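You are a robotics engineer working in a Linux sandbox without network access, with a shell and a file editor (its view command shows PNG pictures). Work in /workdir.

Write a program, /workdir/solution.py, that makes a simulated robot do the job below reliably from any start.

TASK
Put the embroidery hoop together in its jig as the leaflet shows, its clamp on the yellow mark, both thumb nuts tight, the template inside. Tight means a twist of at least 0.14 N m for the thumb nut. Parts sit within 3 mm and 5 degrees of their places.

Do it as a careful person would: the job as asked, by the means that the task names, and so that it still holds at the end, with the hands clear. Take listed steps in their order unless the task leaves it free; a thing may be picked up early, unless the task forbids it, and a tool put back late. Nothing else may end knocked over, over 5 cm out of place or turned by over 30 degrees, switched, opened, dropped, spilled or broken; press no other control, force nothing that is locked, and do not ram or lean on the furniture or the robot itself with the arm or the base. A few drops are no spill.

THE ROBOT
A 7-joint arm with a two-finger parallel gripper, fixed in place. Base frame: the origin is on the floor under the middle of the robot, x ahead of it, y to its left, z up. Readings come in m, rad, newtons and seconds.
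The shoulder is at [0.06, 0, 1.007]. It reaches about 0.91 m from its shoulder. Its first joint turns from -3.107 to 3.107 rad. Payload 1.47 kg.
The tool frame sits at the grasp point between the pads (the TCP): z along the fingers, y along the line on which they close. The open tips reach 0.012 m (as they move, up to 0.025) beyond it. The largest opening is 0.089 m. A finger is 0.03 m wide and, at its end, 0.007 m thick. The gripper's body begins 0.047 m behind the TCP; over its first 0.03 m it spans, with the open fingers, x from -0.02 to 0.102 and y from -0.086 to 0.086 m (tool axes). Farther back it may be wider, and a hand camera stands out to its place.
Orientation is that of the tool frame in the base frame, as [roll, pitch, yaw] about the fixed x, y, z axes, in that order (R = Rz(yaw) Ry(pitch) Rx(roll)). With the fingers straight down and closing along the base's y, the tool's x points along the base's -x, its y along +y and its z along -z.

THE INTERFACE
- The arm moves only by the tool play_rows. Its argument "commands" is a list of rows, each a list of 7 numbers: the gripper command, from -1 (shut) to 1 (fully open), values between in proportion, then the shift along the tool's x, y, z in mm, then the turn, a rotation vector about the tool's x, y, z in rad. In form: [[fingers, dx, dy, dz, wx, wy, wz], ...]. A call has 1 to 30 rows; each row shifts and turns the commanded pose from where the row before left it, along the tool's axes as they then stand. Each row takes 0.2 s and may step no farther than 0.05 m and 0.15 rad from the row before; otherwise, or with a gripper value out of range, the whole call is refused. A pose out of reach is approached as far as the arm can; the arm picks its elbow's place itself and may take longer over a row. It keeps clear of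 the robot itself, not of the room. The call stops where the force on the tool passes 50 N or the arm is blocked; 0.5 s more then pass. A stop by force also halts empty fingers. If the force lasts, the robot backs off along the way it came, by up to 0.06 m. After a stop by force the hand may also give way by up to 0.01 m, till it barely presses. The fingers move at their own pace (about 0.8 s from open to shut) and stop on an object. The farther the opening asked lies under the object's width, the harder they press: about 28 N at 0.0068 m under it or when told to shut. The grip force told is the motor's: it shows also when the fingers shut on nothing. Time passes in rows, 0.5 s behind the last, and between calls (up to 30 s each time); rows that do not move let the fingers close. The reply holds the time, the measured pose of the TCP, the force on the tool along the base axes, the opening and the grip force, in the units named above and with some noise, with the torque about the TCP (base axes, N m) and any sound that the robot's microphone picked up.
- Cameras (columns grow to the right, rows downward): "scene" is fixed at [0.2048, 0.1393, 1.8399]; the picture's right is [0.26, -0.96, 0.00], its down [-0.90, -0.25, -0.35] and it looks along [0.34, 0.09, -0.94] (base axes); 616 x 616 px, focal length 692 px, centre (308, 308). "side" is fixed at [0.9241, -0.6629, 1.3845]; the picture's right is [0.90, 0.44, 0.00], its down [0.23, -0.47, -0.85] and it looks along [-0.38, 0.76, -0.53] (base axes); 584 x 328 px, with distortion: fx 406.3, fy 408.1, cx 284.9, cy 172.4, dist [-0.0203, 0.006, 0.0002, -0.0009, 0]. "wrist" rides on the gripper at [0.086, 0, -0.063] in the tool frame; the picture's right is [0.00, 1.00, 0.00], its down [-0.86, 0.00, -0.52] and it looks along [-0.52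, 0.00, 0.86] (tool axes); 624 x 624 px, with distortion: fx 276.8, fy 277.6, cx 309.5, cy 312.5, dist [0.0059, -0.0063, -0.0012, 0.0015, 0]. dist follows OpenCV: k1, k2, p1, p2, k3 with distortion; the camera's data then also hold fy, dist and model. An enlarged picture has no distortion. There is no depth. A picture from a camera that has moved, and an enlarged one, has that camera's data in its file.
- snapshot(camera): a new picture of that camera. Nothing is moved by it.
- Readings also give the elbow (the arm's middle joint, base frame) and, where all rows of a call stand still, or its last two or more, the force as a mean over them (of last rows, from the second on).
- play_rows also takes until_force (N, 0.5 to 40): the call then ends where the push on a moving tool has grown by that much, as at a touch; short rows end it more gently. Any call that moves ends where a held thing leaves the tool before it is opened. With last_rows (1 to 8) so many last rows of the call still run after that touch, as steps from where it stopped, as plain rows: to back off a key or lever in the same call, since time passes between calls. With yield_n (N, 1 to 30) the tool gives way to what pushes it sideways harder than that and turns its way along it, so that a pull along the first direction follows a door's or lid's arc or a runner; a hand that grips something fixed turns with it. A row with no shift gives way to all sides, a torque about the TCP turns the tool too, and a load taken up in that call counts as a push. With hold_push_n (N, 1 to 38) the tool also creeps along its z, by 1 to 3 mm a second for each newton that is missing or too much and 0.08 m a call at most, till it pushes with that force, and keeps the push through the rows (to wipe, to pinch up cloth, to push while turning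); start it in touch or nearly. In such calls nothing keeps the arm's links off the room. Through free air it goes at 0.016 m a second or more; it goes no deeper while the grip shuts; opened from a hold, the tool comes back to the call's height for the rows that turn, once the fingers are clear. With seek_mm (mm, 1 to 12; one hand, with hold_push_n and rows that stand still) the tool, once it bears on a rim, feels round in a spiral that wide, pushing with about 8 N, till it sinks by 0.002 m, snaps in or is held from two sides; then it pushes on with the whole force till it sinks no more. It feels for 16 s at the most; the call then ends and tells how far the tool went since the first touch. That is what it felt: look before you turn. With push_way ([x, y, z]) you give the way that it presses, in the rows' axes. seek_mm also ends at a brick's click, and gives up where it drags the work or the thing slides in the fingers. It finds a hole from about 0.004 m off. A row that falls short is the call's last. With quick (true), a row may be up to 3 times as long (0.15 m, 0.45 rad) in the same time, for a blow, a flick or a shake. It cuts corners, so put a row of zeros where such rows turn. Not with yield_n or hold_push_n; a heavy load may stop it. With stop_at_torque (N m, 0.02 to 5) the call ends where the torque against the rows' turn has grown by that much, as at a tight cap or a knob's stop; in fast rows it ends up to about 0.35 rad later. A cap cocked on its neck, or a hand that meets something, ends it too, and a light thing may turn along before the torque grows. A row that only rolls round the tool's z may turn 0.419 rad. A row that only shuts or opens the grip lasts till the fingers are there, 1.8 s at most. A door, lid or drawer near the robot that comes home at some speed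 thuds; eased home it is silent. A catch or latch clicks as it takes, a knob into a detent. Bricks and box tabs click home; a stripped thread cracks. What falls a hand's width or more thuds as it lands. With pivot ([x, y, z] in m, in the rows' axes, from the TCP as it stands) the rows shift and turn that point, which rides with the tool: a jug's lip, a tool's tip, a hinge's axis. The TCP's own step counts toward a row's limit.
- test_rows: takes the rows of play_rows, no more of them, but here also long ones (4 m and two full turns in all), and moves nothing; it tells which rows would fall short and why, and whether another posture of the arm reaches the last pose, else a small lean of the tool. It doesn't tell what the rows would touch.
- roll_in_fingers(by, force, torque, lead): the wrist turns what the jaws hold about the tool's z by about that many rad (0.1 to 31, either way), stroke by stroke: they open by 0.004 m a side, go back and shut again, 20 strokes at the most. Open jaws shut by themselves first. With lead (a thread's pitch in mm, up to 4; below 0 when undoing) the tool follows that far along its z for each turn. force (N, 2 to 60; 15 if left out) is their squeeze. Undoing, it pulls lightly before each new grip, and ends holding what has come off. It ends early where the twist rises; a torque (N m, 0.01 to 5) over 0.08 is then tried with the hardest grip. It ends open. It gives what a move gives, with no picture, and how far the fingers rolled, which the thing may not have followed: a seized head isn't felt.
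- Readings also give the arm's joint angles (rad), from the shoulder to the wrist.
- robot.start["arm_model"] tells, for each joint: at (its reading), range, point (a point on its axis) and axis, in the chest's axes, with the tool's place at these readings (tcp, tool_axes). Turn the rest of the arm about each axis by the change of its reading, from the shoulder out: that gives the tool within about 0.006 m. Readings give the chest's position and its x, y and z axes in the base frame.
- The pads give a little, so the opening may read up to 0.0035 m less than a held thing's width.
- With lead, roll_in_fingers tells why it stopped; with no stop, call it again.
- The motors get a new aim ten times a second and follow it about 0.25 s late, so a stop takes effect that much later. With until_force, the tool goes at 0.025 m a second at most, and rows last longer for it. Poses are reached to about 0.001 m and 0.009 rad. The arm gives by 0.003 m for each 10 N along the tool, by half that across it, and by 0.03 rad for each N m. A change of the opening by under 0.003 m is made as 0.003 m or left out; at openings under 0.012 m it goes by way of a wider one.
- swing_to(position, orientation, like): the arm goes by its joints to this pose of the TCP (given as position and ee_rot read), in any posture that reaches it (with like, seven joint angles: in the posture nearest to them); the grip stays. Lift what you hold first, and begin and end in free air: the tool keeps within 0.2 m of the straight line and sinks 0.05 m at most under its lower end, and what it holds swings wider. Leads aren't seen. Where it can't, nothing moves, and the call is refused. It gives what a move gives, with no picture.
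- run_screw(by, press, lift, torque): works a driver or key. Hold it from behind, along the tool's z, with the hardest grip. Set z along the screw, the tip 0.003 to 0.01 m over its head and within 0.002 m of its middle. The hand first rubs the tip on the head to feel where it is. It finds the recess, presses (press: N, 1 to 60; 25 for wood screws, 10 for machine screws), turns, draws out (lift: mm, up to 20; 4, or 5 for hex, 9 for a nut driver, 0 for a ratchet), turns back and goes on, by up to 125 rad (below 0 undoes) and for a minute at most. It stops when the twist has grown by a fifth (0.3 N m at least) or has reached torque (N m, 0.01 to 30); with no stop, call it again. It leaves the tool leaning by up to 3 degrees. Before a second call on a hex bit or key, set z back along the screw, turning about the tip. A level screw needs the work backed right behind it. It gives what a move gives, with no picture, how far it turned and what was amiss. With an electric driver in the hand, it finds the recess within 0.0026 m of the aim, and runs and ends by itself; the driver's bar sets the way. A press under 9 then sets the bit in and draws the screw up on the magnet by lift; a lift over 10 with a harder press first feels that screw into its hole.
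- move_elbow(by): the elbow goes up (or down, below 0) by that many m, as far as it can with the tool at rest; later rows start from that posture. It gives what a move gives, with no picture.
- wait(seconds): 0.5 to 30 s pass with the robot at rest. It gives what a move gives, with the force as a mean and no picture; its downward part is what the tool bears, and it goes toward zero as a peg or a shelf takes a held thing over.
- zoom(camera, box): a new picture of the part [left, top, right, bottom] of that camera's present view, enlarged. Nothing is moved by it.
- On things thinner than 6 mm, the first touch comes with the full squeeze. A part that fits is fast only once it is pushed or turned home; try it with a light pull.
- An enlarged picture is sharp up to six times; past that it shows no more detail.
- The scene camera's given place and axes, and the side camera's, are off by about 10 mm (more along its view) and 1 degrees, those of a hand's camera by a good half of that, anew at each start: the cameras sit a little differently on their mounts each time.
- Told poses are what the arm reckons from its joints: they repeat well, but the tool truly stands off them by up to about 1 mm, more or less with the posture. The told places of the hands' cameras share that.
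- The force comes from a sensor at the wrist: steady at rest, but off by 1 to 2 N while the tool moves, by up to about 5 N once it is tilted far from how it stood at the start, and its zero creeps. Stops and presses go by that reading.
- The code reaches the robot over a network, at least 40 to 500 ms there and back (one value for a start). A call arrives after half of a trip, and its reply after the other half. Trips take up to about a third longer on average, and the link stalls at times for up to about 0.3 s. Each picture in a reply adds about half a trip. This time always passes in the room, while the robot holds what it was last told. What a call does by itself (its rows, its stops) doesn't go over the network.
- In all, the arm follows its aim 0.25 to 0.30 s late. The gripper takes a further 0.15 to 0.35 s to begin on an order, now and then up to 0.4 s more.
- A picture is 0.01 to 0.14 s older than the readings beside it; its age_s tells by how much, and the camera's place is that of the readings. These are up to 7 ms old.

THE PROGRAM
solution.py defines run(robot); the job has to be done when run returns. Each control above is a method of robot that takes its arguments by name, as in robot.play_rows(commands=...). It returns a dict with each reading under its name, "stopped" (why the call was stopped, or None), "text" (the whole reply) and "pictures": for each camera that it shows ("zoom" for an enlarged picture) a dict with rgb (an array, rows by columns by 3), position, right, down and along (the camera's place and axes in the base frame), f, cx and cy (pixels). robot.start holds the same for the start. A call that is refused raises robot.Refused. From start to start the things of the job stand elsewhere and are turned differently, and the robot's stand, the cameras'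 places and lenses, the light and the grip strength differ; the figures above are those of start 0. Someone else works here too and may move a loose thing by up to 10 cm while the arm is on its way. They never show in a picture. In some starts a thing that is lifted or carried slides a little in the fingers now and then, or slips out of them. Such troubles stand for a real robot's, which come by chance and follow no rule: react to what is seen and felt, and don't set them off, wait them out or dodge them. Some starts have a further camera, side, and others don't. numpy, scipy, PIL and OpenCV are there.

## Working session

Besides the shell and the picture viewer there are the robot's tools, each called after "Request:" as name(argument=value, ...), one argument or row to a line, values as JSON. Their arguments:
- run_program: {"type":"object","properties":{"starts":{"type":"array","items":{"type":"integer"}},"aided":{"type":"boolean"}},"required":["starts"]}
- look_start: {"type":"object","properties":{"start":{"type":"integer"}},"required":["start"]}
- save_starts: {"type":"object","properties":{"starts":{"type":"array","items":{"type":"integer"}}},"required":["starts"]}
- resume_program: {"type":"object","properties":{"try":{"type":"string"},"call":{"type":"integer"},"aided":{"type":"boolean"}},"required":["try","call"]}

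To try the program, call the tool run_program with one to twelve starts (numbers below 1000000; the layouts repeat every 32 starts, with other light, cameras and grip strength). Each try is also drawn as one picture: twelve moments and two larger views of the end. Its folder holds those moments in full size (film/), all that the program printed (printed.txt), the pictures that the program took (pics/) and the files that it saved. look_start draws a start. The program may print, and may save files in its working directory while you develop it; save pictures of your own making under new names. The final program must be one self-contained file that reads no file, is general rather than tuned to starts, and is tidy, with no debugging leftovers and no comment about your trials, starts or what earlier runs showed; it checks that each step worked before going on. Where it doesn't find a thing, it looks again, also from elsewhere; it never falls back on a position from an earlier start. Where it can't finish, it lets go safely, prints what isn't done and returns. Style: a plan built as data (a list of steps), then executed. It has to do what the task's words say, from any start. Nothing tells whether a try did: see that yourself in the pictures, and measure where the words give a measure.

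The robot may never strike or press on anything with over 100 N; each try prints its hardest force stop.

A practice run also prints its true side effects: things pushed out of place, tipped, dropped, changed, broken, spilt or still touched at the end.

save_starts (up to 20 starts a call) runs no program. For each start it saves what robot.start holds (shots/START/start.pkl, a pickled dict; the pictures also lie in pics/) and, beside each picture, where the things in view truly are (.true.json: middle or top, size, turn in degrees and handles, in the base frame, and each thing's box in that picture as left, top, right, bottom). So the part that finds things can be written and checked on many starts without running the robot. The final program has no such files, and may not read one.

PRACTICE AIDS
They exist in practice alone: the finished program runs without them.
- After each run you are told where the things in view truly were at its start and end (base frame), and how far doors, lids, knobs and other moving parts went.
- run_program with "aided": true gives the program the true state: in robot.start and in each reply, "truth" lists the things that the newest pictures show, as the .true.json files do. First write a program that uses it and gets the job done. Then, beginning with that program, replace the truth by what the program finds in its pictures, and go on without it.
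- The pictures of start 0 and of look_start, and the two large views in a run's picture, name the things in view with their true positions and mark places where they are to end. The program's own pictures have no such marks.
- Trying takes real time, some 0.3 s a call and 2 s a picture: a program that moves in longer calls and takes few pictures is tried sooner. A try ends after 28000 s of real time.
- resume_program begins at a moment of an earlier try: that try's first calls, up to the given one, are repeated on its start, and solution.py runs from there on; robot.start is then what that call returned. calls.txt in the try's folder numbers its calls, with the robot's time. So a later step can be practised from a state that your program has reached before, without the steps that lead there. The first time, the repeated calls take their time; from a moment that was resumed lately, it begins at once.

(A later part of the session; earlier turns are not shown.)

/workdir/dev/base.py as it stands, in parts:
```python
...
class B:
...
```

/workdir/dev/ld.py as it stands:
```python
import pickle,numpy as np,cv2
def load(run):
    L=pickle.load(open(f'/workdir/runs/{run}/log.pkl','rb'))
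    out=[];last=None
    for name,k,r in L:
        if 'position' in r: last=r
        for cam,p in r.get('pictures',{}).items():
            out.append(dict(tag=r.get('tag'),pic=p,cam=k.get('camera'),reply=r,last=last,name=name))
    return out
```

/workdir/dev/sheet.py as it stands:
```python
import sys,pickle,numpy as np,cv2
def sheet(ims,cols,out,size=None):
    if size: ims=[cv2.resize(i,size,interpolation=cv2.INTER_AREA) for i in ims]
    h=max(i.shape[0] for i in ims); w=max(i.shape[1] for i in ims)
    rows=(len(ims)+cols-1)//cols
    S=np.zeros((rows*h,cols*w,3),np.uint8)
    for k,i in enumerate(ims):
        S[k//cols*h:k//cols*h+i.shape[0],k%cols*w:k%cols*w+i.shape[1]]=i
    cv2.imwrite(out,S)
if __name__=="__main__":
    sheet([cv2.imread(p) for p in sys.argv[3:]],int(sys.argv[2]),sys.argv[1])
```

View /workdir/dev/s1.png

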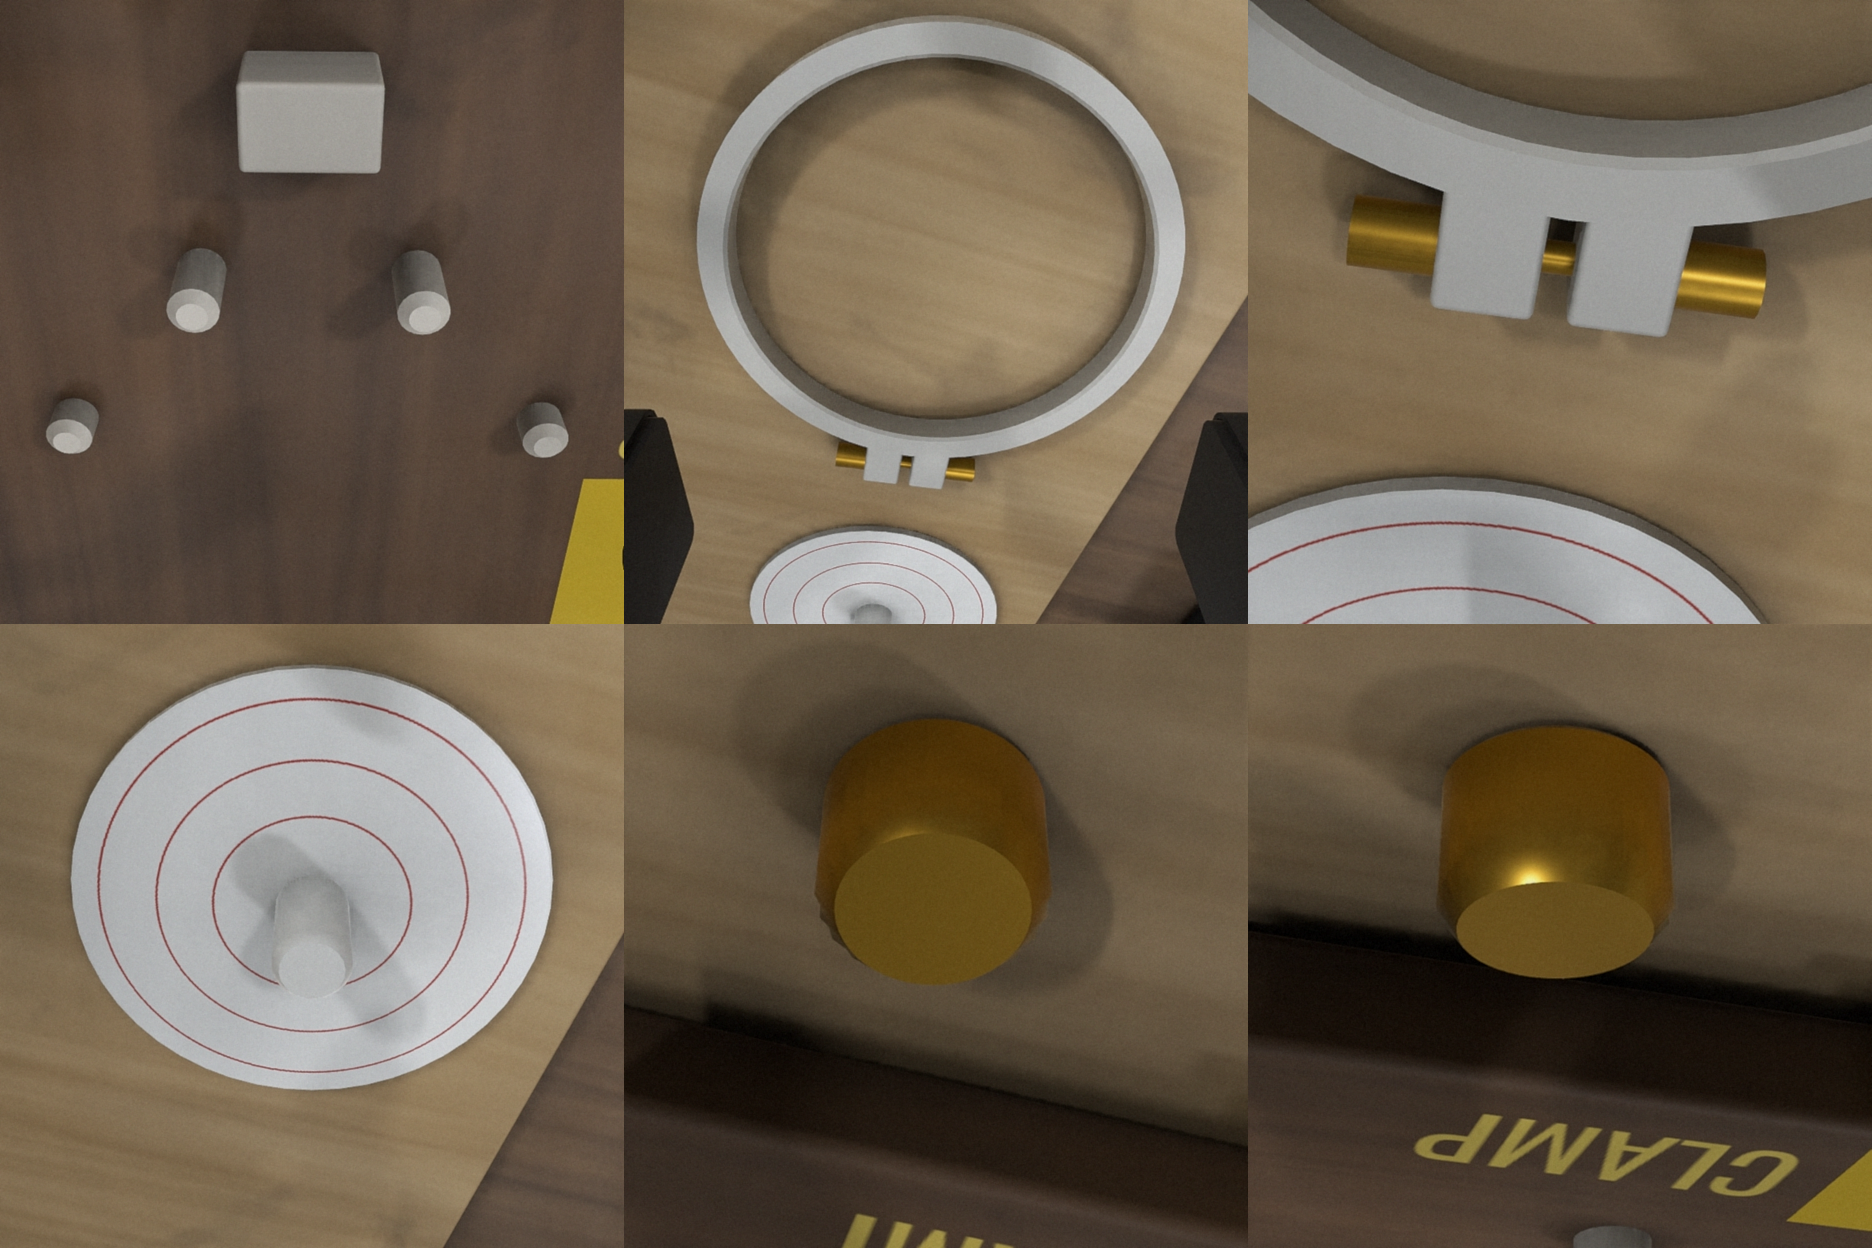

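View /workdir/dev/s2.png

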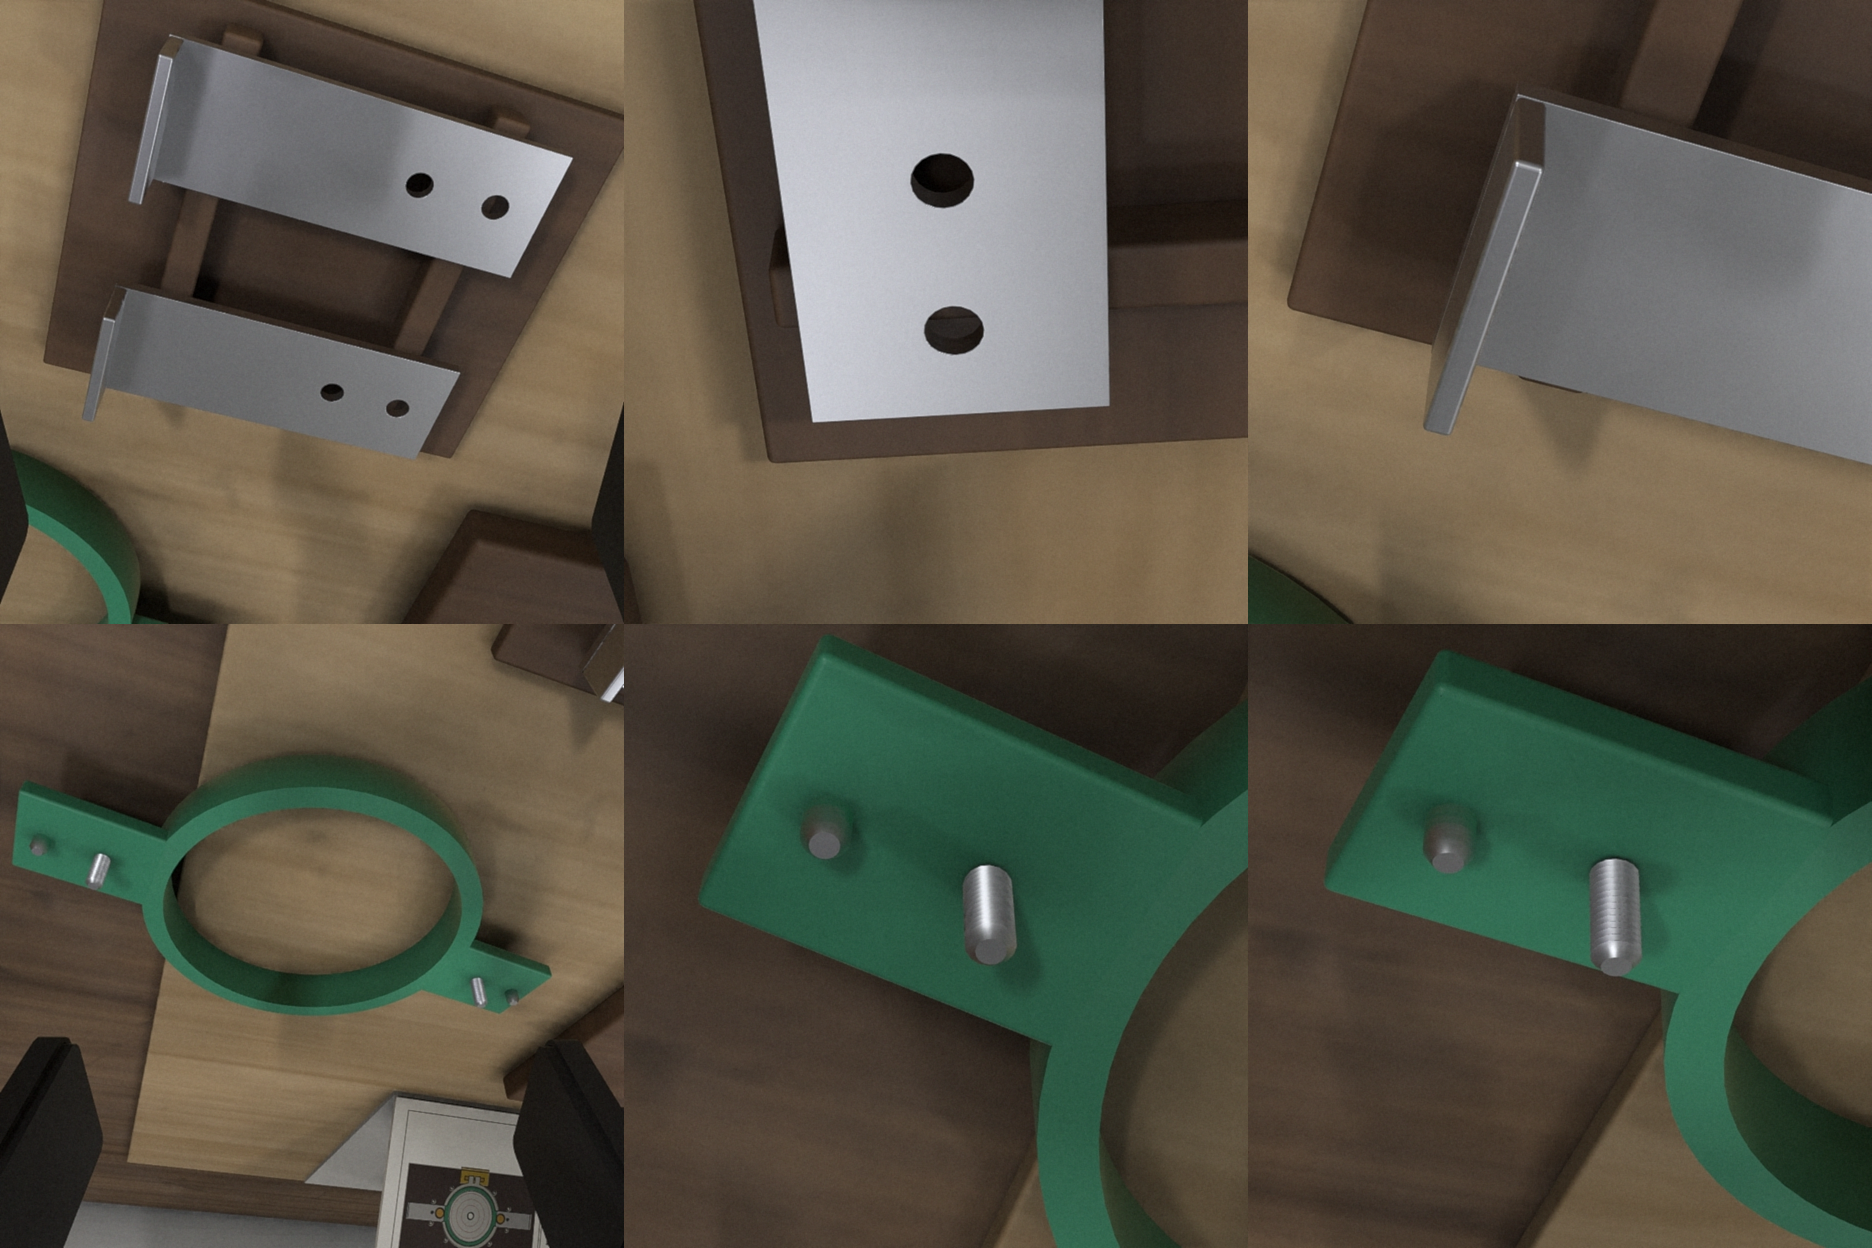

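```bash
cd /workdir; mkdir -p src; cat > src/a_geom.py <<'EOF'
import itertools

import cv2
import numpy as np
from scipy import ndimage
from scipy.spatial.transform import Rotation

MM = 0.001
UP = np.array([0.0, 0.0, 1.0])


# ---------------------------------------------------------------- poses (4 x 4)

def pose(position=(0, 0, 0), turn=(0, 0, 0)):
    """A pose from a position and a rotation vector or matrix."""
    T = np.eye(4)
    turn = np.asarray(turn, float)
    T[:3, :3] = turn if turn.ndim == 2 else Rotation.from_rotvec(turn).as_matrix()
    T[:3, 3] = position
    return T


def shift(x=0.0, y=0.0, z=0.0):
    return pose((x, y, z))


def spin(angle):
    return pose(turn=(0, 0, angle))


def inv(T):
    return pose(-T[:3, :3].T @ T[:3, 3], T[:3, :3].T)


def apply(T, points):
    return np.asarray(points, float) @ T[:3, :3].T + T[:3, 3]


def rotvec(T):
    return Rotation.from_matrix(T[:3, :3]).as_rotvec()


def heading(T):
    return float(np.arctan2(T[1, 0], T[0, 0]))


def tilt(T):
    return float(np.arccos(np.clip(T[2, 2], -1, 1)))


def level(T):
    return shift(*T[:3, 3]) @ spin(heading(T))


def wrap(angle):
    return (angle + np.pi) % (2 * np.pi) - np.pi


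def norm(v):
    return float(np.linalg.norm(v))


def unit(v):
    return v / np.maximum(np.linalg.norm(v, axis=-1, keepdims=True), 1e-12)


def apart(A, B):
    """Distance and angle between two poses."""
    return norm(A[:3, 3] - B[:3, 3]), norm(rotvec(inv(A) @ B))
EOF
cat > src/b_solids.py <<'EOF'


# ---------------------------------------------------------------- solids
# A solid gives its edges as seen from an eye (points, tangents, whether they lie
# on its outline, whether they face the eye) and tells which lines of sight it cuts.

SKIN = 0.2 * MM


def slab(origin, way, low, high):
    way = np.where(np.abs(way) < 1e-12, 1e-12, way)
    a, b = (low - origin) / way, (high - origin) / way
    return np.minimum(a, b), np.maximum(a, b)


class Box:
    def __init__(self, x, y, z, pitch=3.0, drawn=True):
        self.low, self.high = np.sort(np.array([x, y, z], float) * MM, axis=1).T
        self.drawn = drawn
        points, tangents, first, second = [], [], [], []
        axes = np.eye(3)
        for k in range(3):
            i, j = (k + 1) % 3, (k + 2) % 3
            length = self.high[k] - self.low[k]
            n = int(round(length / (pitch * MM)))
            for si, sj, step in itertools.product((-1, 1), (-1, 1), range(n)):
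                p = np.empty(3)
                p[k] = self.low[k] + length * (step + 0.5) / n
                p[i] = self.high[i] if si > 0 else self.low[i]
                p[j] = self.high[j] if sj > 0 else self.low[j]
                points.append(p)
                tangents.append(axes[k])
                first.append(si * axes[i])
                second.append(sj * axes[j])
        self.rims = [np.reshape(v, (-1, 3)) for v in (points, tangents, first, second)]

    def edges(self, eye):
        return facing(*self.rims, eye)

    def cuts(self, points, eye):
        near, far = slab(points, eye - points, self.low + SKIN, self.high - SKIN)
        return np.maximum(near.max(1), 0) < np.minimum(far.min(1), 1)

    def gap(self, points):
        out = np.maximum(self.low - points, points - self.high)
        return np.linalg.norm(np.maximum(out, 0), axis=1) + np.minimum(out.max(1), 0)


class Lathe:
    """A turned solid about a vertical axis; its profile of (radius, height) runs
    outward along the bottom, up the outside and back in along the top."""

    def __init__(self, x, y, profile, count=24, drawn=True):
        self.axis = np.array([x, y, 0.0]) * MM
        self.profile = np.array(profile, float) * MM
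        self.drawn = drawn
        along = unit(np.roll(self.profile, -1, axis=0) - self.profile)
        self.normals = np.c_[along[:, 1], -along[:, 0]]
        self.bore = self.profile[:, 0].min()
        angles = (np.arange(count) + 0.5) * 2 * np.pi / count
        out = np.c_[np.cos(angles), np.sin(angles), np.zeros(count)]
        rims = [(self.axis + r * out + z * UP, np.cross(UP, out),
                 self.normals[k - 1, 0] * out + self.normals[k - 1, 1] * UP,
                 self.normals[k, 0] * out + self.normals[k, 1] * UP)
                for k, (r, z) in enumerate(self.profile) if r > 0]
        self.rims = [np.concatenate(v) for v in zip(*rims)]
        self.walls = [(self.profile[k], self.profile[k + 1], self.normals[k])
                      for k in range(len(self.profile) - 1) if self.normals[k, 0] > 0.1]

    def edges(self, eye):
        found = [facing(*self.rims, eye)]
        to = eye - self.axis
        for (r0, z0), (r1, z1), (nr, nz) in self.walls:
            c = (r0 - nz * (to[2] - z0) / nr) / max(np.hypot(to[0], to[1]), 1e-9)
            n = int((z1 - z0) / (2.1 * MM))
            for side in (-1, 1) if n else ():
                a = np.arctan2(to[1], to[0]) + side * np.arccos(np.clip(c, -1, 1))
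                out = np.array([np.cos(a), np.sin(a), 0.0])
                line = (r1 - r0) * out + (z1 - z0) * UP
                points = self.axis + r0 * out + z0 * UP + np.outer((np.arange(n) + 0.5) / n, line)
                found.append((points, np.tile(unit(line), (n, 1)), np.ones(n, bool), np.full(n, abs(c) < 1)))
        return [np.concatenate(v) for v in zip(*found)]

    def cuts(self, points, eye):
        o, d = points - self.axis, eye - points
        hit = np.zeros(len(points), bool)
        for (r0, z0), (r1, z1), _ in self.walls:
            near, far = slab(o[:, 2], d[:, 2], z0 + SKIN / 2, z1 - SKIN / 2)
            near, far = np.maximum(near, 0), np.minimum(far, 1)
            closest = -(o[:, :2] * d[:, :2]).sum(1) / np.maximum((d[:, :2] ** 2).sum(1), 1e-12)
            inside = beyond_bore = False
            for t in (near, far, np.clip(closest, near, far)):
                p = o + t[:, None] * d
                r = np.hypot(p[:, 0], p[:, 1])
                inside = inside | (r < r0 + (r1 - r0) * (p[:, 2] - z0) / (z1 - z0) - SKIN)
                beyond_bore = beyond_bore | (r > self.bore + SKIN) | (self.bore == 0)
            hit |= (near < far) & inside & beyond_bore
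        return hit

    def gap(self, points):
        o = points - self.axis
        r = np.hypot(o[:, 0], o[:, 1])
        radial = r - self.profile[:, 0].max()
        if self.bore > 0:
            radial = np.maximum(radial, self.bore - r)
        out = np.c_[radial, np.maximum(self.profile[:, 1].min() - o[:, 2], o[:, 2] - self.profile[:, 1].max())]
        return np.linalg.norm(np.maximum(out, 0), axis=1) + np.minimum(out.max(1), 0)


class Circle:
    """The rim of a hole, or a printed circle, on a level face that looks up (or down)."""
    drawn = True

    def __init__(self, x, y, z, radius, count=16, face=1):
        angles = (np.arange(count) + 0.5) * 2 * np.pi / count
        out = np.c_[np.cos(angles), np.sin(angles), np.zeros(count)]
        self.points = (np.array([x, y, z]) + radius * out) * MM
        self.tangents = np.cross(UP, out)
        self.face = face

    def edges(self, eye):
        return self.points, self.tangents, np.ones(len(self.points), bool), (eye[2] - self.points[:, 2]) * self.face > 0

    def cuts(self, points, eye):
        return np.zeros(len(points), bool)

    def gap(self, points):
        return np.full(len(points), np.inf)


def facing(points, tangents, first, second, eye):
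    to = eye - points
    a, b = (first * to).sum(1) > 0, (second * to).sum(1) > 0
    return points, tangents, a ^ b, a | b


def peg(x, y, z0, z1, radius, chamfer, inset, **how):
    return Lathe(x, y, [(0, z0), (radius, z0), (radius, z1 - chamfer), (radius - inset, z1), (0, z1)], **how)


def hidden(points, eye, bodies):
    """Which of the points (base frame) the bodies, pairs of solids and a pose, hide from the eye."""
    hit = np.zeros(len(points), bool)
    for solids, T in bodies:
        back = inv(T)
        local, local_eye = apply(back, points), apply(back, eye)
        for solid in solids:
            hit |= solid.cuts(local, local_eye)
    return hit
EOF
cat > dev/shape.py <<'EOF'
import sys; sys.path.insert(0,'/workdir/dev')
from ld import load
from sheet import sheet
exec(open('/workdir/src/a_geom.py').read()); exec(open('/workdir/src/b_solids.py').read())
from scipy.optimize import least_squares
def tip(w): return np.interp(w,[0,.008,.022,.045,.067,.089],[.0247,.0251,.0257,.0238,.0199,.0128])
def hand(w):
    t=tip(w)/MM; h=w/2/MM; o=[Box((-38,38),(-60,60),(-120,-45),drawn=False,pitch=99)]
    o=[]
    for s in(1,-1):
        o+=[Box((-16.5,16.5),(s*(h-.5),s*(h+8)),(t-60,t+1),pitch=99),Box((-17,17),(s*h,s*(h+14)),(t-60,t-18),pitch=99),Box((-22,22),(s*(h-3),s*80),(-90,t-42),pitch=99)]
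    return o
class V:
    def __init__(s,v):
        p=v['pic']; s.tag=v['tag']; s.rgb=p['rgb']; s.f=p['f']; s.c=np.array([p['cx'],p['cy']])
        M=np.c_[p['right'],p['down'],p['along']]; u,_,vt=np.linalg.svd(M)
        s.told=pose(p['position'],u@vt); s.img=cv2.GaussianBlur(s.rgb.astype(np.float32),(0,0),0.8)
        l=v['last']; s.w=l['width']; s.tool=pose(l['position'],Rotation.from_euler('xyz',l['ee_rot']).as_matrix())
    def proj(s,P,cam):
        q=apply(inv(cam),P); return q[:,:2]/q[:,2:]*s.f+s.c-PIX,q[:,2]
PIX=0.5
def all_edges(solids,eye):
    return [np.concatenate(v) for v in zip(*[s.edges(eye) for s in solids if s.drawn])]
def measure(v,cam,solids,T,L):
    eye=cam[:3,3]; P,Tn,sil,vis=all_edges(solids,apply(inv(T),eye)); W=apply(T,P)
    uv,z=v.proj(W,cam); uv2,_=v.proj(apply(T,P+Tn*1e-4),cam); t=unit(uv2-uv); n=np.c_[-t[:,1],t[:,0]]
    vis=vis&~hidden(W,eye,[(solids,T),(hand(v.w),v.tool)])&(uv>4).all(1)&(uv<619).all(1)&((uv[:,1]-v.c[1])/v.f<0.74)&(z>0)
    Lp=int(max(2,L*v.f/np.median(z)))+1
    s=np.arange(-Lp-1,Lp+2)
    prof=0
    for k in(-1,0,1):
        g=(uv[:,None]+s[None,:,None]*n[:,None]+k*t[:,None]).astype(np.float32)
        prof=prof+cv2.remap(v.img,g[...,0],g[...,1],cv2.INTER_LINEAR,borderMode=cv2.BORDER_REPLICATE)/3
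    G=np.linalg.norm(prof[:,2:]-prof[:,:-2],axis=2)/2
    pk=(G[:,1:-1]>=G[:,2:])&(G[:,1:-1]>G[:,:-2])
    sc=np.where(pk,G[:,1:-1]*np.exp(-0.5*(s[2:-2]/Lp*1.5)**2),0); j=sc.argmax(1)+1; i=np.arange(len(j))
    a,b,c=G[i,j-1],G[i,j],G[i,j+1]; off=s[1:-1][j]+0.5*(a-c)/np.minimum(a-2*b+c,-1e-6)
    ok=vis&(sc.max(1)>2.5)
    return dict(ok=ok,vis=vis,n=n,obs=uv+off[:,None]*n,w=np.clip(b/10,0,1)*np.where(sil,1,.7),uv=uv,sil=sil,scale=z/v.f/MM)
def fit(views,build,par,free,T,fix,Ls,freecam=False,dof=(0,1,2,5),pervw=True,verbose=True):
    par=dict(par); dv=np.zeros((len(views),6)); dof=list(dof)
    for L in Ls:
        sol=build(par)
        ms=[measure(v,v.told@fix@pose(d[:3],d[3:]),sol,T,L*MM) for v,d in zip(views,dv)]
        nf=len(free); cache={}
        def unpack(x):
            p=dict(par); p.update({k:par[k]+x[i] for i,k in enumerate(free)})
            d=np.zeros(6); d[dof]=x[nf:nf+len(dof)]; d*=[MM]*3+[.01]*3
            T2=shift(*d[:3])@T@pose(turn=d[3:]); k=nf+len(dof)
            c=x[k:k+6]*([MM]*3+[.01]*3) if freecam else np.zeros(6); k+=6*freecam
            e=dv+(x[k:].reshape(-1,6)*([MM]*3+[.01]*3) if pervw else 0)
            return p,T2,fix@pose(c[:3],c[3:]),e
        def res(x,split=False):
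            p,T2,f2,e=unpack(x); key=tuple(x[:nf])
            if key not in cache: cache[key]=build(p)
            so=cache[key]; out=[]
            for v,m,d in zip(views,ms,e):
                cam=v.told@f2@pose(d[:3],d[3:]); P=all_edges(so,apply(inv(T2),cam[:3,3]))[0]
                if len(P)!=len(m['ok']): out.append(np.zeros(m['ok'].sum())); continue
                uv,_=v.proj(apply(T2,P[m['ok']]),cam)
                out.append(((uv-m['obs'][m['ok']])*m['n'][m['ok']]).sum(1)*m['scale'][m['ok']])
            if split: return out
            sg=max(L/4,0.1)
            r=np.concatenate(out)/sg; r=np.sign(r)*np.sqrt(np.log1p(r*r))*np.concatenate([m['w'][m['ok']] for m in ms])*sg/.3
            return np.r_[r,(e/([.3*MM]*3+[.001]*3)).ravel(),x[:nf]*0.3]
        n=nf+len(dof)+6*freecam+6*len(views)*pervw
        x=np.zeros(n)
        for it in range(3):
            r0=res(x); J=np.array([(res(x+1e-3*np.eye(n)[i])-r0)/1e-3 for i in range(n)]).T
            x=x-np.linalg.solve(J.T@J+1e-3*np.eye(n),J.T@r0)
        rr=res(x,True); par,T,fix,dv=unpack(x)
        if verbose: print('L',L,'med',np.round([np.median(np.abs(r)) for r in rr],2))
    print({k:round(float(par[k]),2) for k in free}); print('T',T[:3,3].round(4),np.degrees(rotvec(T)).round(2),'fix',(fix[:3,3]/MM).round(2),np.degrees(rotvec(fix)).round(3))
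    if pervw: print('dv mm',np.abs(dv[:,:3]).max(1).round(5)/MM)
    return par,T,fix,dv
def overlay(v,cam,sol,T):
    m=measure(v,cam,sol,T,0.3*MM); im=np.ascontiguousarray(v.rgb[...,::-1])
    for p,s in zip(m['uv'][m['vis']],m['sil'][m['vis']]): cv2.circle(im,tuple((p*16).astype(int).tolist()),14,(0,0,255) if s else (255,255,0),-1,cv2.LINE_AA,4)
    return im
EOF
cat > dev/f1.py <<'EOF'
exec(open('/workdir/dev/shape.py').read())
import pickle
VS=[V(v) for v in load('004_start7')]
def jig(p):
    o=[Box((-p['a'],p['a']),(p['y0'],p['y1']),(-p['h'],0),pitch=8.1),Box((-p['m'],p['m']),(p['m0'],p['m1']),(-0.3,p['mz']),pitch=3.1),Box((-p['n'],p['n']),(p['n0'],p['y0']),(-p['h'],p['nz']),pitch=3.1)]
    for s in(1,-1):
        o.append(Box((s*p['b0'],s*p['b1']),(-p['bw'],p['bw']),(0,p['bh']),pitch=3.1))
        for t in(1,-1):
            o.append(peg(s*p['px'],t*p['py'],0,p['ph'],p['pr'],p['pc'],p['pi'],count=12))
            o.append(peg(s*p['qx'],t*p['qy'],0,p['qh'],p['qr'],p['qc'],p['qi'],count=12))
    return o
par=dict(a=160,y0=-95,y1=95,h=14,m=32,m0=-93,m1=-68,mz=.3,n=32,n0=-99,nz=1,b0=120,b1=136,bw=12,bh=19,px=52,py=52,ph=9,pr=4.5,pc=2,pi=2,qx=90,qy=21,qh=18,qr=4.5,qc=2,qi=2)
T=shift(.5055,.35,.76)@spin(-np.pi/4)
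if __name__=="__main__":
    sheet([overlay(VS[i],VS[i].told,jig(par),T) for i in(0,4,8)],3,'/workdir/dev/s1.png')
EOF
python3 dev/f1.py
```

```text
(no output)
```

View /workdir/dev/s1.png

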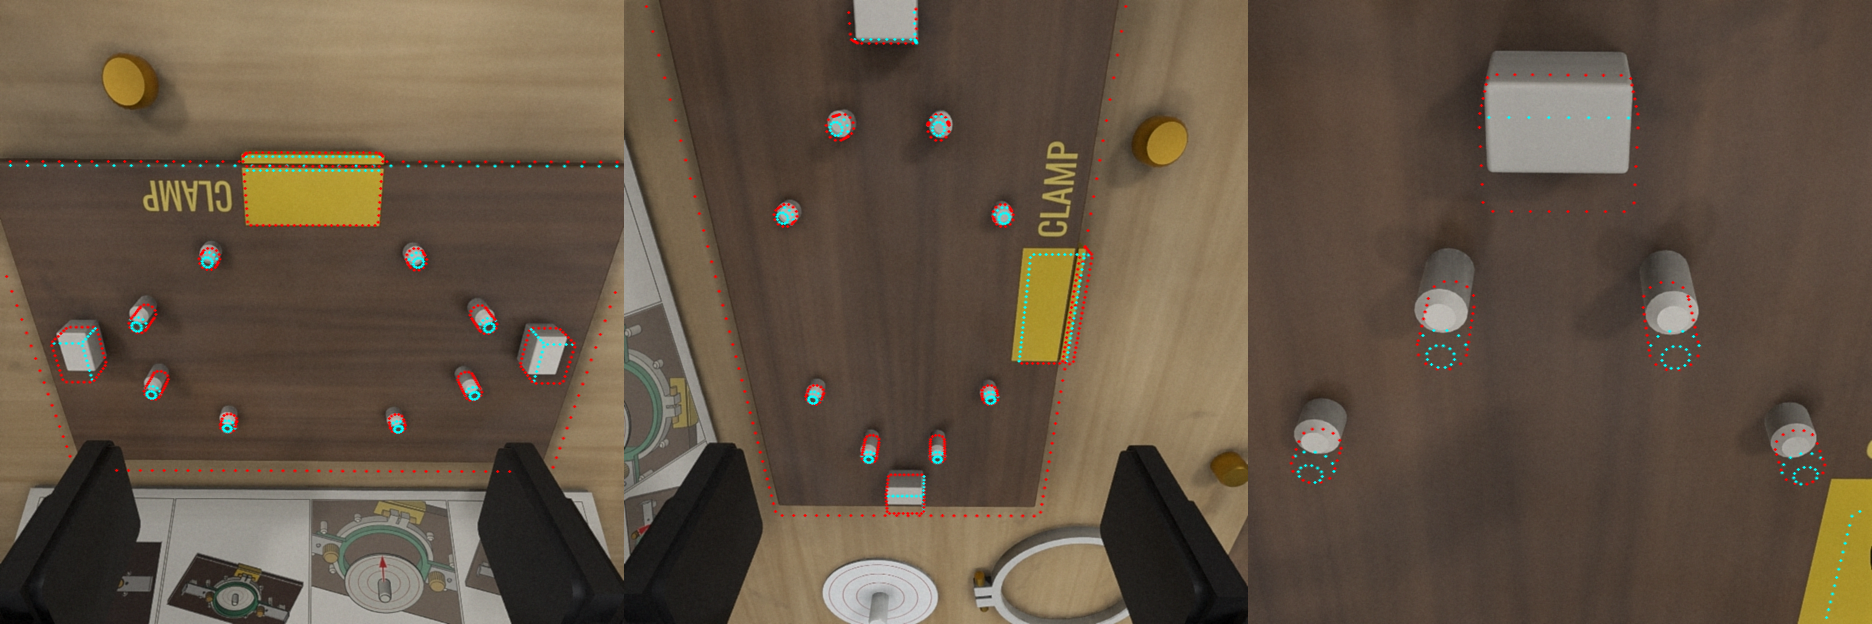

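```bash
cd /workdir; cat > dev/f1b.py <<'EOF'
__name__='x'
exec(open('/workdir/dev/f1.py').read())
fix=np.eye(4)
par,T,fix,dv=fit(VS[:8],jig,par,[],T,fix,[6,5,4,3],freecam=True,pervw=False)
par,T,fix,dv=fit(VS[:12],jig,par,['y0','y1','h','m','m0','m1','n','n0','b0','b1','bw','bh','px','py','qx','qy','ph','qh'],T,fix,[3,2,1.5],freecam=True,pervw=False)
par,T,fix,dv=fit(VS[:12],jig,par,[k for k in par if k not in('mz','y1')],T,fix,[1.5,1,.7,.5,.5],freecam=True)
pickle.dump((par,T,fix),open('/workdir/dev/jig7.pkl','wb'))
sheet([overlay(VS[i],VS[i].told@fix@pose(dv[i,:3],dv[i,3:]),jig(par),T) for i in(0,4,8)],3,'/workdir/dev/s1.png')
EOF
time python3 dev/f1b.py
```

```text
L 6 med [1.52 1.17 1.4  1.29 1.13 1.22 1.03 1.11]
L 5 med [0.98 0.78 0.91 0.9  0.93 0.83 0.83 1.03]
L 4 med [0.94 0.77 0.92 0.83 0.8  0.68 0.68 0.93]
L 3 med [0.89 0.75 0.74 0.75 0.73 0.61 0.66 0.73]
{}
T [0.5054 0.3496 0.76  ] [  0.     0.   -44.97] fix [ 0.56  4.36 -7.49] [ 0.014  0.097 -0.303]
L 3 med [0. 0. 0. 0. 0. 0. 0. 0. 0. 0. 0. 0.]
L 2 med [0. 0. 0. 0. 0. 0. 0. 0. 0. 0. 0. 0.]
L 1.5 med [0.3  0.31 0.26 0.31 0.34 0.26 0.35 0.32 0.39 0.43 0.33 0.36]
{'y0': -94.97, 'y1': 95.06, 'h': 12.58, 'm': 31.06, 'm0': -93.29, 'm1': -62.92, 'n': 33.76, 'n0': -98.97, 'b0': 122.63, 'b1': 138.03, 'bw': 11.83, 'bh': 17.94, 'px': 52.67, 'py': 52.66, 'qx': 92.07, 'qy': 21.9, 'ph': 10.32, 'qh': 18.4}
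T [0.505  0.3499 0.7598] [  0.     0.   -45.02] fix [ 0.23  5.16 -8.9 ] [ 0.148  0.157 -0.276]
L 1.5 med [0. 0. 0. 0. 0. 0. 0. 0. 0. 0. 0. 0.]
L 1 med [0. 0. 0. 0. 0. 0. 0. 0. 0. 0. 0. 0.]
L 0.7 med [0.09 0.12 0.08 0.09 0.09 0.09 0.11 0.11 0.07 0.09 0.1  0.08]
L 0.5 med [0.09 0.1  0.07 0.08 0.08 0.08 0.1  0.1  0.06 0.08 0.09 0.07]
L 0.5 med [0.09 0.1  0.07 0.08 0.08 0.08 0.1  0.1  0.06 0.08 0.09 0.07]
{'a': 160.08, 'y0': -95.52, 'h': 12.35, 'm': 31.11, 'm0': -93.59, 'm1': -62.6, 'n': 34.03, 'n0': -99.47, 'nz': 0.21, 'b0': 122.89, 'b1': 138.58, 'bw': 11.87, 'bh': 17.41, 'px': 52.88, 'py': 52.9, 'ph': 9.54, 'pr': 5.0, 'pc': 2.37, 'pi': 1.92, 'qx': 92.5, 'qy': 22.03, 'qh': 17.58, 'qr': 5.02, 'qc': 2.38, 'qi': 1.92}
T [0.5049 0.3501 0.7608] [  0.     0.   -44.91] fix [  0.26   5.22 -10.15] [ 0.064  0.195 -0.39 ]
dv mm [0.21 0.24 0.06 0.23 0.2  0.33 0.24 0.05 0.27 0.29 0.32 0.35]
real	0m30.238s
user	0m30.671s
sys	0m0.342s
```

View /workdir/dev/s1.png

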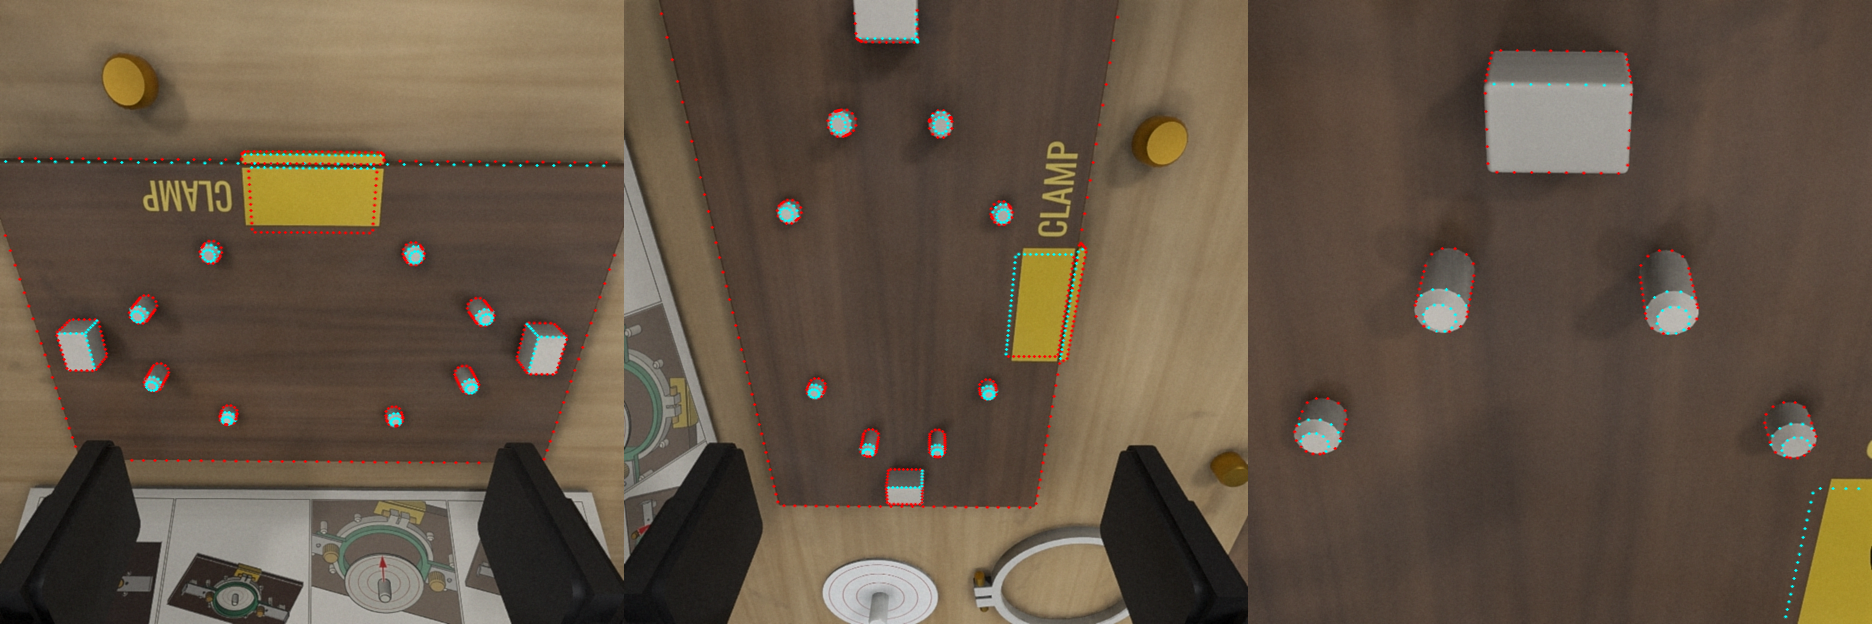

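```bash
cd /workdir; cat >> dev/shape.py <<'EOF'
_counts={}; _k=[0]; _round=round
class FBox(Box):
    def __init__(s,x,y,z,pitch=3.0,drawn=True,key=None):
        lo,hi=np.sort(np.array([x,y,z],float)*MM,axis=1).T
        if key not in _counts: _counts[key]=Box(x,y,z,pitch)
        b=_counts[key]; s.low,s.high,s.drawn=lo,hi,drawn
        s.rims=[lo+(b.rims[0]-b.low)/(b.high-b.low)*(hi-lo)]+b.rims[1:]
EOF
cat > dev/f2.py <<'EOF'
exec(open('/workdir/dev/shape.py').read())
import pickle
VS=[V(v) for v in load('004_start7')]
def jig(p):
    o=[FBox((-p['a'],p['a']),(p['y0'],p['y1']),(-p['h'],0),pitch=8.1,key=1),FBox((-p['m'],p['m']),(p['m0'],p['m1']),(-0.3,p['mz']),pitch=3.1,key=2),FBox((-p['n'],p['n']),(p['n0'],p['y0']),(-p['nh'],p['nz']),pitch=3.1,key=3)]
    for s in(1,-1):
        o.append(FBox((s*p['b0'],s*p['b1']),(-p['bw'],p['bw']),(0,p['bh']),pitch=3.1,key=(4,s)))
        for t in(1,-1):
            o.append(peg(s*p['px'],t*p['py'],0,p['ph'],p['pr'],p['pc'],p['pi'],count=12))
            o.append(peg(s*p['qx'],t*p['qy'],0,p['qh'],p['qr'],p['qc'],p['qi'],count=12))
    return o
par,T,fix=pickle.load(open('/workdir/dev/jig7.pkl','rb'))
par.update(m=34,m1=-66,h=15.5,nh=15,mz=.1)
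par,T,fix,dv=fit(VS[:12],jig,par,[k for k in par if k not in('mz',)],T,fix,[1.5,1,.7,.5,.5],freecam=True)
pickle.dump((par,T,fix),open('/workdir/dev/jig7b.pkl','wb'))
ims=[overlay(VS[i],VS[i].told@fix@pose(dv[i,:3],dv[i,3:]),jig(par),T) for i in(1,)]
RJ=T
def tag(*t): return [v for v in VS if v.tag in t]
def ov(vs,i,dv,sol,T): return overlay(vs[i],vs[i].told@fix@pose(dv[i,:3],dv[i,3:]),sol,T)
def outer(p):
    o=[Lathe(0,0,[(p['ri'],0),(p['ro'],0),(p['ro'],p['h']),(p['ri']+p['ci'],p['h']),(p['ri'],p['h']-p['ch'])],count=90)]
    for s in(1,-1): o.append(FBox((s*p['l0'],s*p['l1']),(-p['ly'],-67),(0,p['h']),pitch=2,key=(10,s)))
    return o
vs=tag('outer','clamp'); p=dict(ri=60.2,ro=68.5,h=11,ci=1.5,ch=1.5,l0=2.5,l1=14,ly=83)
T0=shift(.224,.446,.746)@spin(np.radians(144))@shift(0,.0075,0)
p,T1,_,dv=fit(vs,outer,p,[],T0,fix,[3,2],pervw=False); p,T1,_,dv=fit(vs,outer,p,list(p),T1,fix,[2,1,.7,.5]); ims.append(ov(vs,4,dv,outer(p),T1))
def templ(p):
    return [Lathe(0,0,[(0,0),(p['r'],0),(p['r'],p['h']),(0,p['h'])],count=72),peg(0,0,p['h'],p['H'],p['kr'],p['c'],p['i'])]+[Circle(0,0,p['h'],p[k],count=48) for k in()]
vs=tag('templ'); p=dict(r=52,h=3,H=28,kr=7,c=1,i=1)
p,T1,_,dv=fit(vs,templ,p,[],shift(.32,.575,.746),fix,[3,2],pervw=False,dof=(0,1,2)); p,T1,_,dv=fit(vs,templ,p,list(p),T1,fix,[2,1,.7,.5],dof=(0,1,2)); ims.append(ov(vs,1,dv,templ(p),T1))
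def nut(p): return [peg(0,0,0,p['h'],p['r'],p['c'],p['i'],count=48)]
vs=tag('nut'); p=dict(r=10.7,h=16,c=2,i=2)
p,T1,_,dv=fit(vs,nut,p,[],shift(.474,.2,.746),fix,[3,2],pervw=False,dof=(0,1,2)); p,T1,_,dv=fit(vs,nut,p,list(p),T1,fix,[1,.7,.5],dof=(0,1,2)); ims.append(ov(vs,1,dv,nut(p),T1))
def arm(p):
    return [FBox((p['x0'],p['x1']),(-p['w'],p['w']),(0,p['t']),key=20,pitch=2),FBox((p['x2'],p['x1']),(-p['w'],p['w']),(p['t'],p['H']),key=21,pitch=2),Circle(0,0,p['t'],p['r1'],24),Circle(p['d'],0,p['t'],p['r2'],24)]
vs=tag('arm','armc'); p=dict(x0=-12,x1=76,x2=73.5,w=16,t=2.5,H=16,r1=3.1,r2=3.1,d=16)
p,T1,_,dv=fit(vs,arm,p,[],shift(.573,.086,.761)@spin(-np.pi/4)@shift(-.032),fix,[3,2],pervw=False); p,T1,_,dv=fit(vs,arm,p,list(p),T1,fix,[2,1,.7,.5]); ims.append(ov(vs,6,dv,arm(p),T1))
def inner(p):
    o=[Lathe(0,0,[(p['ri'],0),(p['ro']-p['ci'],0),(p['ro'],p['ch']),(p['ro'],p['h']),(p['ri'],p['h'])],count=90)]
    for s in(1,-1):
        o+=[FBox((s*57,s*p['L']),(-p['w'],p['w']),(p['e0'],p['h']),key=(30,s),pitch=2),peg(s*p['sx'],0,p['h'],p['sh'],p['sr'],p['sc'],p['si'],count=16),peg(s*p['dx'],0,p['h'],p['dh'],p['dr'],p['dc'],p['di'],count=16)]
    return o
vs=tag('inner','ear'); p=dict(ri=53,ro=60,h=17.5,ci=1,ch=1,L=100,w=16,e0=13,sx=76,sh=29.5,sr=2.5,sc=1,si=1,dx=92,dh=22.5,dr=2.5,dc=1.5,di=1)
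p,T1,_,dv=fit(vs,inner,p,[],shift(.714,.119,.746)@spin(np.radians(-53)),fix,[3,2],pervw=False,dof=range(6)); p,T1,_,dv=fit(vs,inner,p,list(p),T1,fix,[2,1,.7,.5],dof=range(6)); ims.append(ov(vs,5,dv,inner(p),T1))
sheet(ims,3,'/workdir/dev/s1.png')
EOF
time python3 dev/f2.py | grep -v '^L [^0]\|^L 0.7\|^{}'
```

```text
L 0.5 med [0.09 0.09 0.06 0.07 0.06 0.07 0.09 0.08 0.05 0.07 0.06 0.07]
L 0.5 med [0.09 0.09 0.06 0.07 0.06 0.07 0.09 0.08 0.05 0.07 0.06 0.07]
{'a': 159.42, 'y0': -95.2, 'y1': 94.6, 'h': 16.51, 'm': 34.2, 'm0': -93.28, 'm1': -65.98, 'n': 33.88, 'n0': -99.11, 'nz': 0.08, 'b0': 122.44, 'b1': 138.1, 'bw': 11.83, 'bh': 17.21, 'px': 52.7, 'py': 52.7, 'ph': 9.37, 'pr': 5.0, 'pc': 2.37, 'pi': 1.93, 'qx': 92.18, 'qy': 21.94, 'qh': 17.38, 'qr': 5.01, 'qc': 2.36, 'qi': 1.92, 'nh': 13.52}
T [0.5048 0.3501 0.761 ] [  0.     0.   -44.89] fix [ 0.25  5.12 -9.28] [ 0.06   0.204 -0.407]
dv mm [0.19 0.27 0.04 0.23 0.25 0.29 0.19 0.08 0.2  0.09 0.11 0.28]
T [0.2184 0.4398 0.7457] [  0.     0.   143.63] fix [ 0.25  5.12 -9.28] [ 0.06   0.204 -0.407]
L 0.5 med [0.05 0.06 0.05 0.06 0.05 0.08]
{'ri': 60.55, 'ro': 68.72, 'h': 9.84, 'ci': -0.04, 'ch': 0.96, 'l0': 2.16, 'l1': 13.86, 'ly': 82.77}
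T [0.2186 0.4398 0.7462] [  0.     0.   143.66] fix [ 0.25  5.12 -9.28] [ 0.06   0.204 -0.407]
dv mm [0.12 0.19 0.08 0.12 0.21 0.23]
T [0.3196 0.5749 0.7453] [0. 0. 0.] fix [ 0.25  5.12 -9.28] [ 0.06   0.204 -0.407]
L 0.5 med [0.04 0.05 0.04 0.05]
{'r': 52.13, 'h': 0.09, 'H': 25.92, 'kr': 7.94, 'c': 0.45, 'i': 1.03}
T [0.3196 0.5749 0.7479] [0. 0. 0.] fix [ 0.25  5.12 -9.28] [ 0.06   0.204 -0.407]
dv mm [0.12 0.07 0.17 0.07]
T [0.4737 0.1999 0.7452] [0. 0. 0.] fix [ 0.25  5.12 -9.28] [ 0.06   0.204 -0.407]
L 0.5 med [0.05 0.06 0.04 0.05]
{'r': 11.02, 'h': 15.16, 'c': 3.08, 'i': 1.89}
T [0.4737 0.2    0.7458] [0. 0. 0.] fix [ 0.25  5.12 -9.28] [ 0.06   0.204 -0.407]
dv mm [0.06 0.05 0.08 0.03]
T [0.5501 0.108  0.7606] [  0.     0.   -44.94] fix [ 0.25  5.12 -9.28] [ 0.06   0.204 -0.407]
L 0.5 med [0.05 0.06 0.03 0.02 0.01 0.01 0.03 0.03]
{'x0': -8.65, 'x1': 79.9, 'x2': 76.91, 'w': 16.09, 't': 0.1, 'H': 13.23, 'r1': 3.01, 'r2': 3.0, 'd': 18.08}
T [0.5475 0.1106 0.7626] [  0.     0.   -44.89] fix [ 0.25  5.12 -9.28] [ 0.06   0.204 -0.407]
dv mm [0.05 0.07 0.16 0.16 0.07 0.09 0.05 0.24]
T [0.7134 0.1187 0.7447] [  0.2   -0.08 -53.29] fix [ 0.25  5.12 -9.28] [ 0.06   0.204 -0.407]
L 0.5 med [0.07 0.08 0.07 0.07 0.07 0.09 0.06 0.06 0.06 0.12]
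{'ri': 53.04, 'ro': 60.17, 'h': 17.28, 'ci': 1.16, 'ch': 1.44, 'L': 100.02, 'w': 15.78, 'e0': 11.75, 'sx': 74.78, 'sh': 29.09, 'sr': 1.76, 'sc': 0.26, 'si': 0.3, 'dx': 92.29, 'dh': 23.0, 'dr': 2.51, 'dc': 2.45, 'di': 0.99}
T [0.7135 0.1186 0.745 ] [  0.06  -0.13 -53.34] fix [ 0.25  5.12 -9.28] [ 0.06   0.204 -0.407]
dv mm [0.14 0.17 0.12 0.05 0.16 0.34 0.31 0.14 0.16 0.18]
real	0m32.813s
user	0m35.363s
sys	0m0.468s
```

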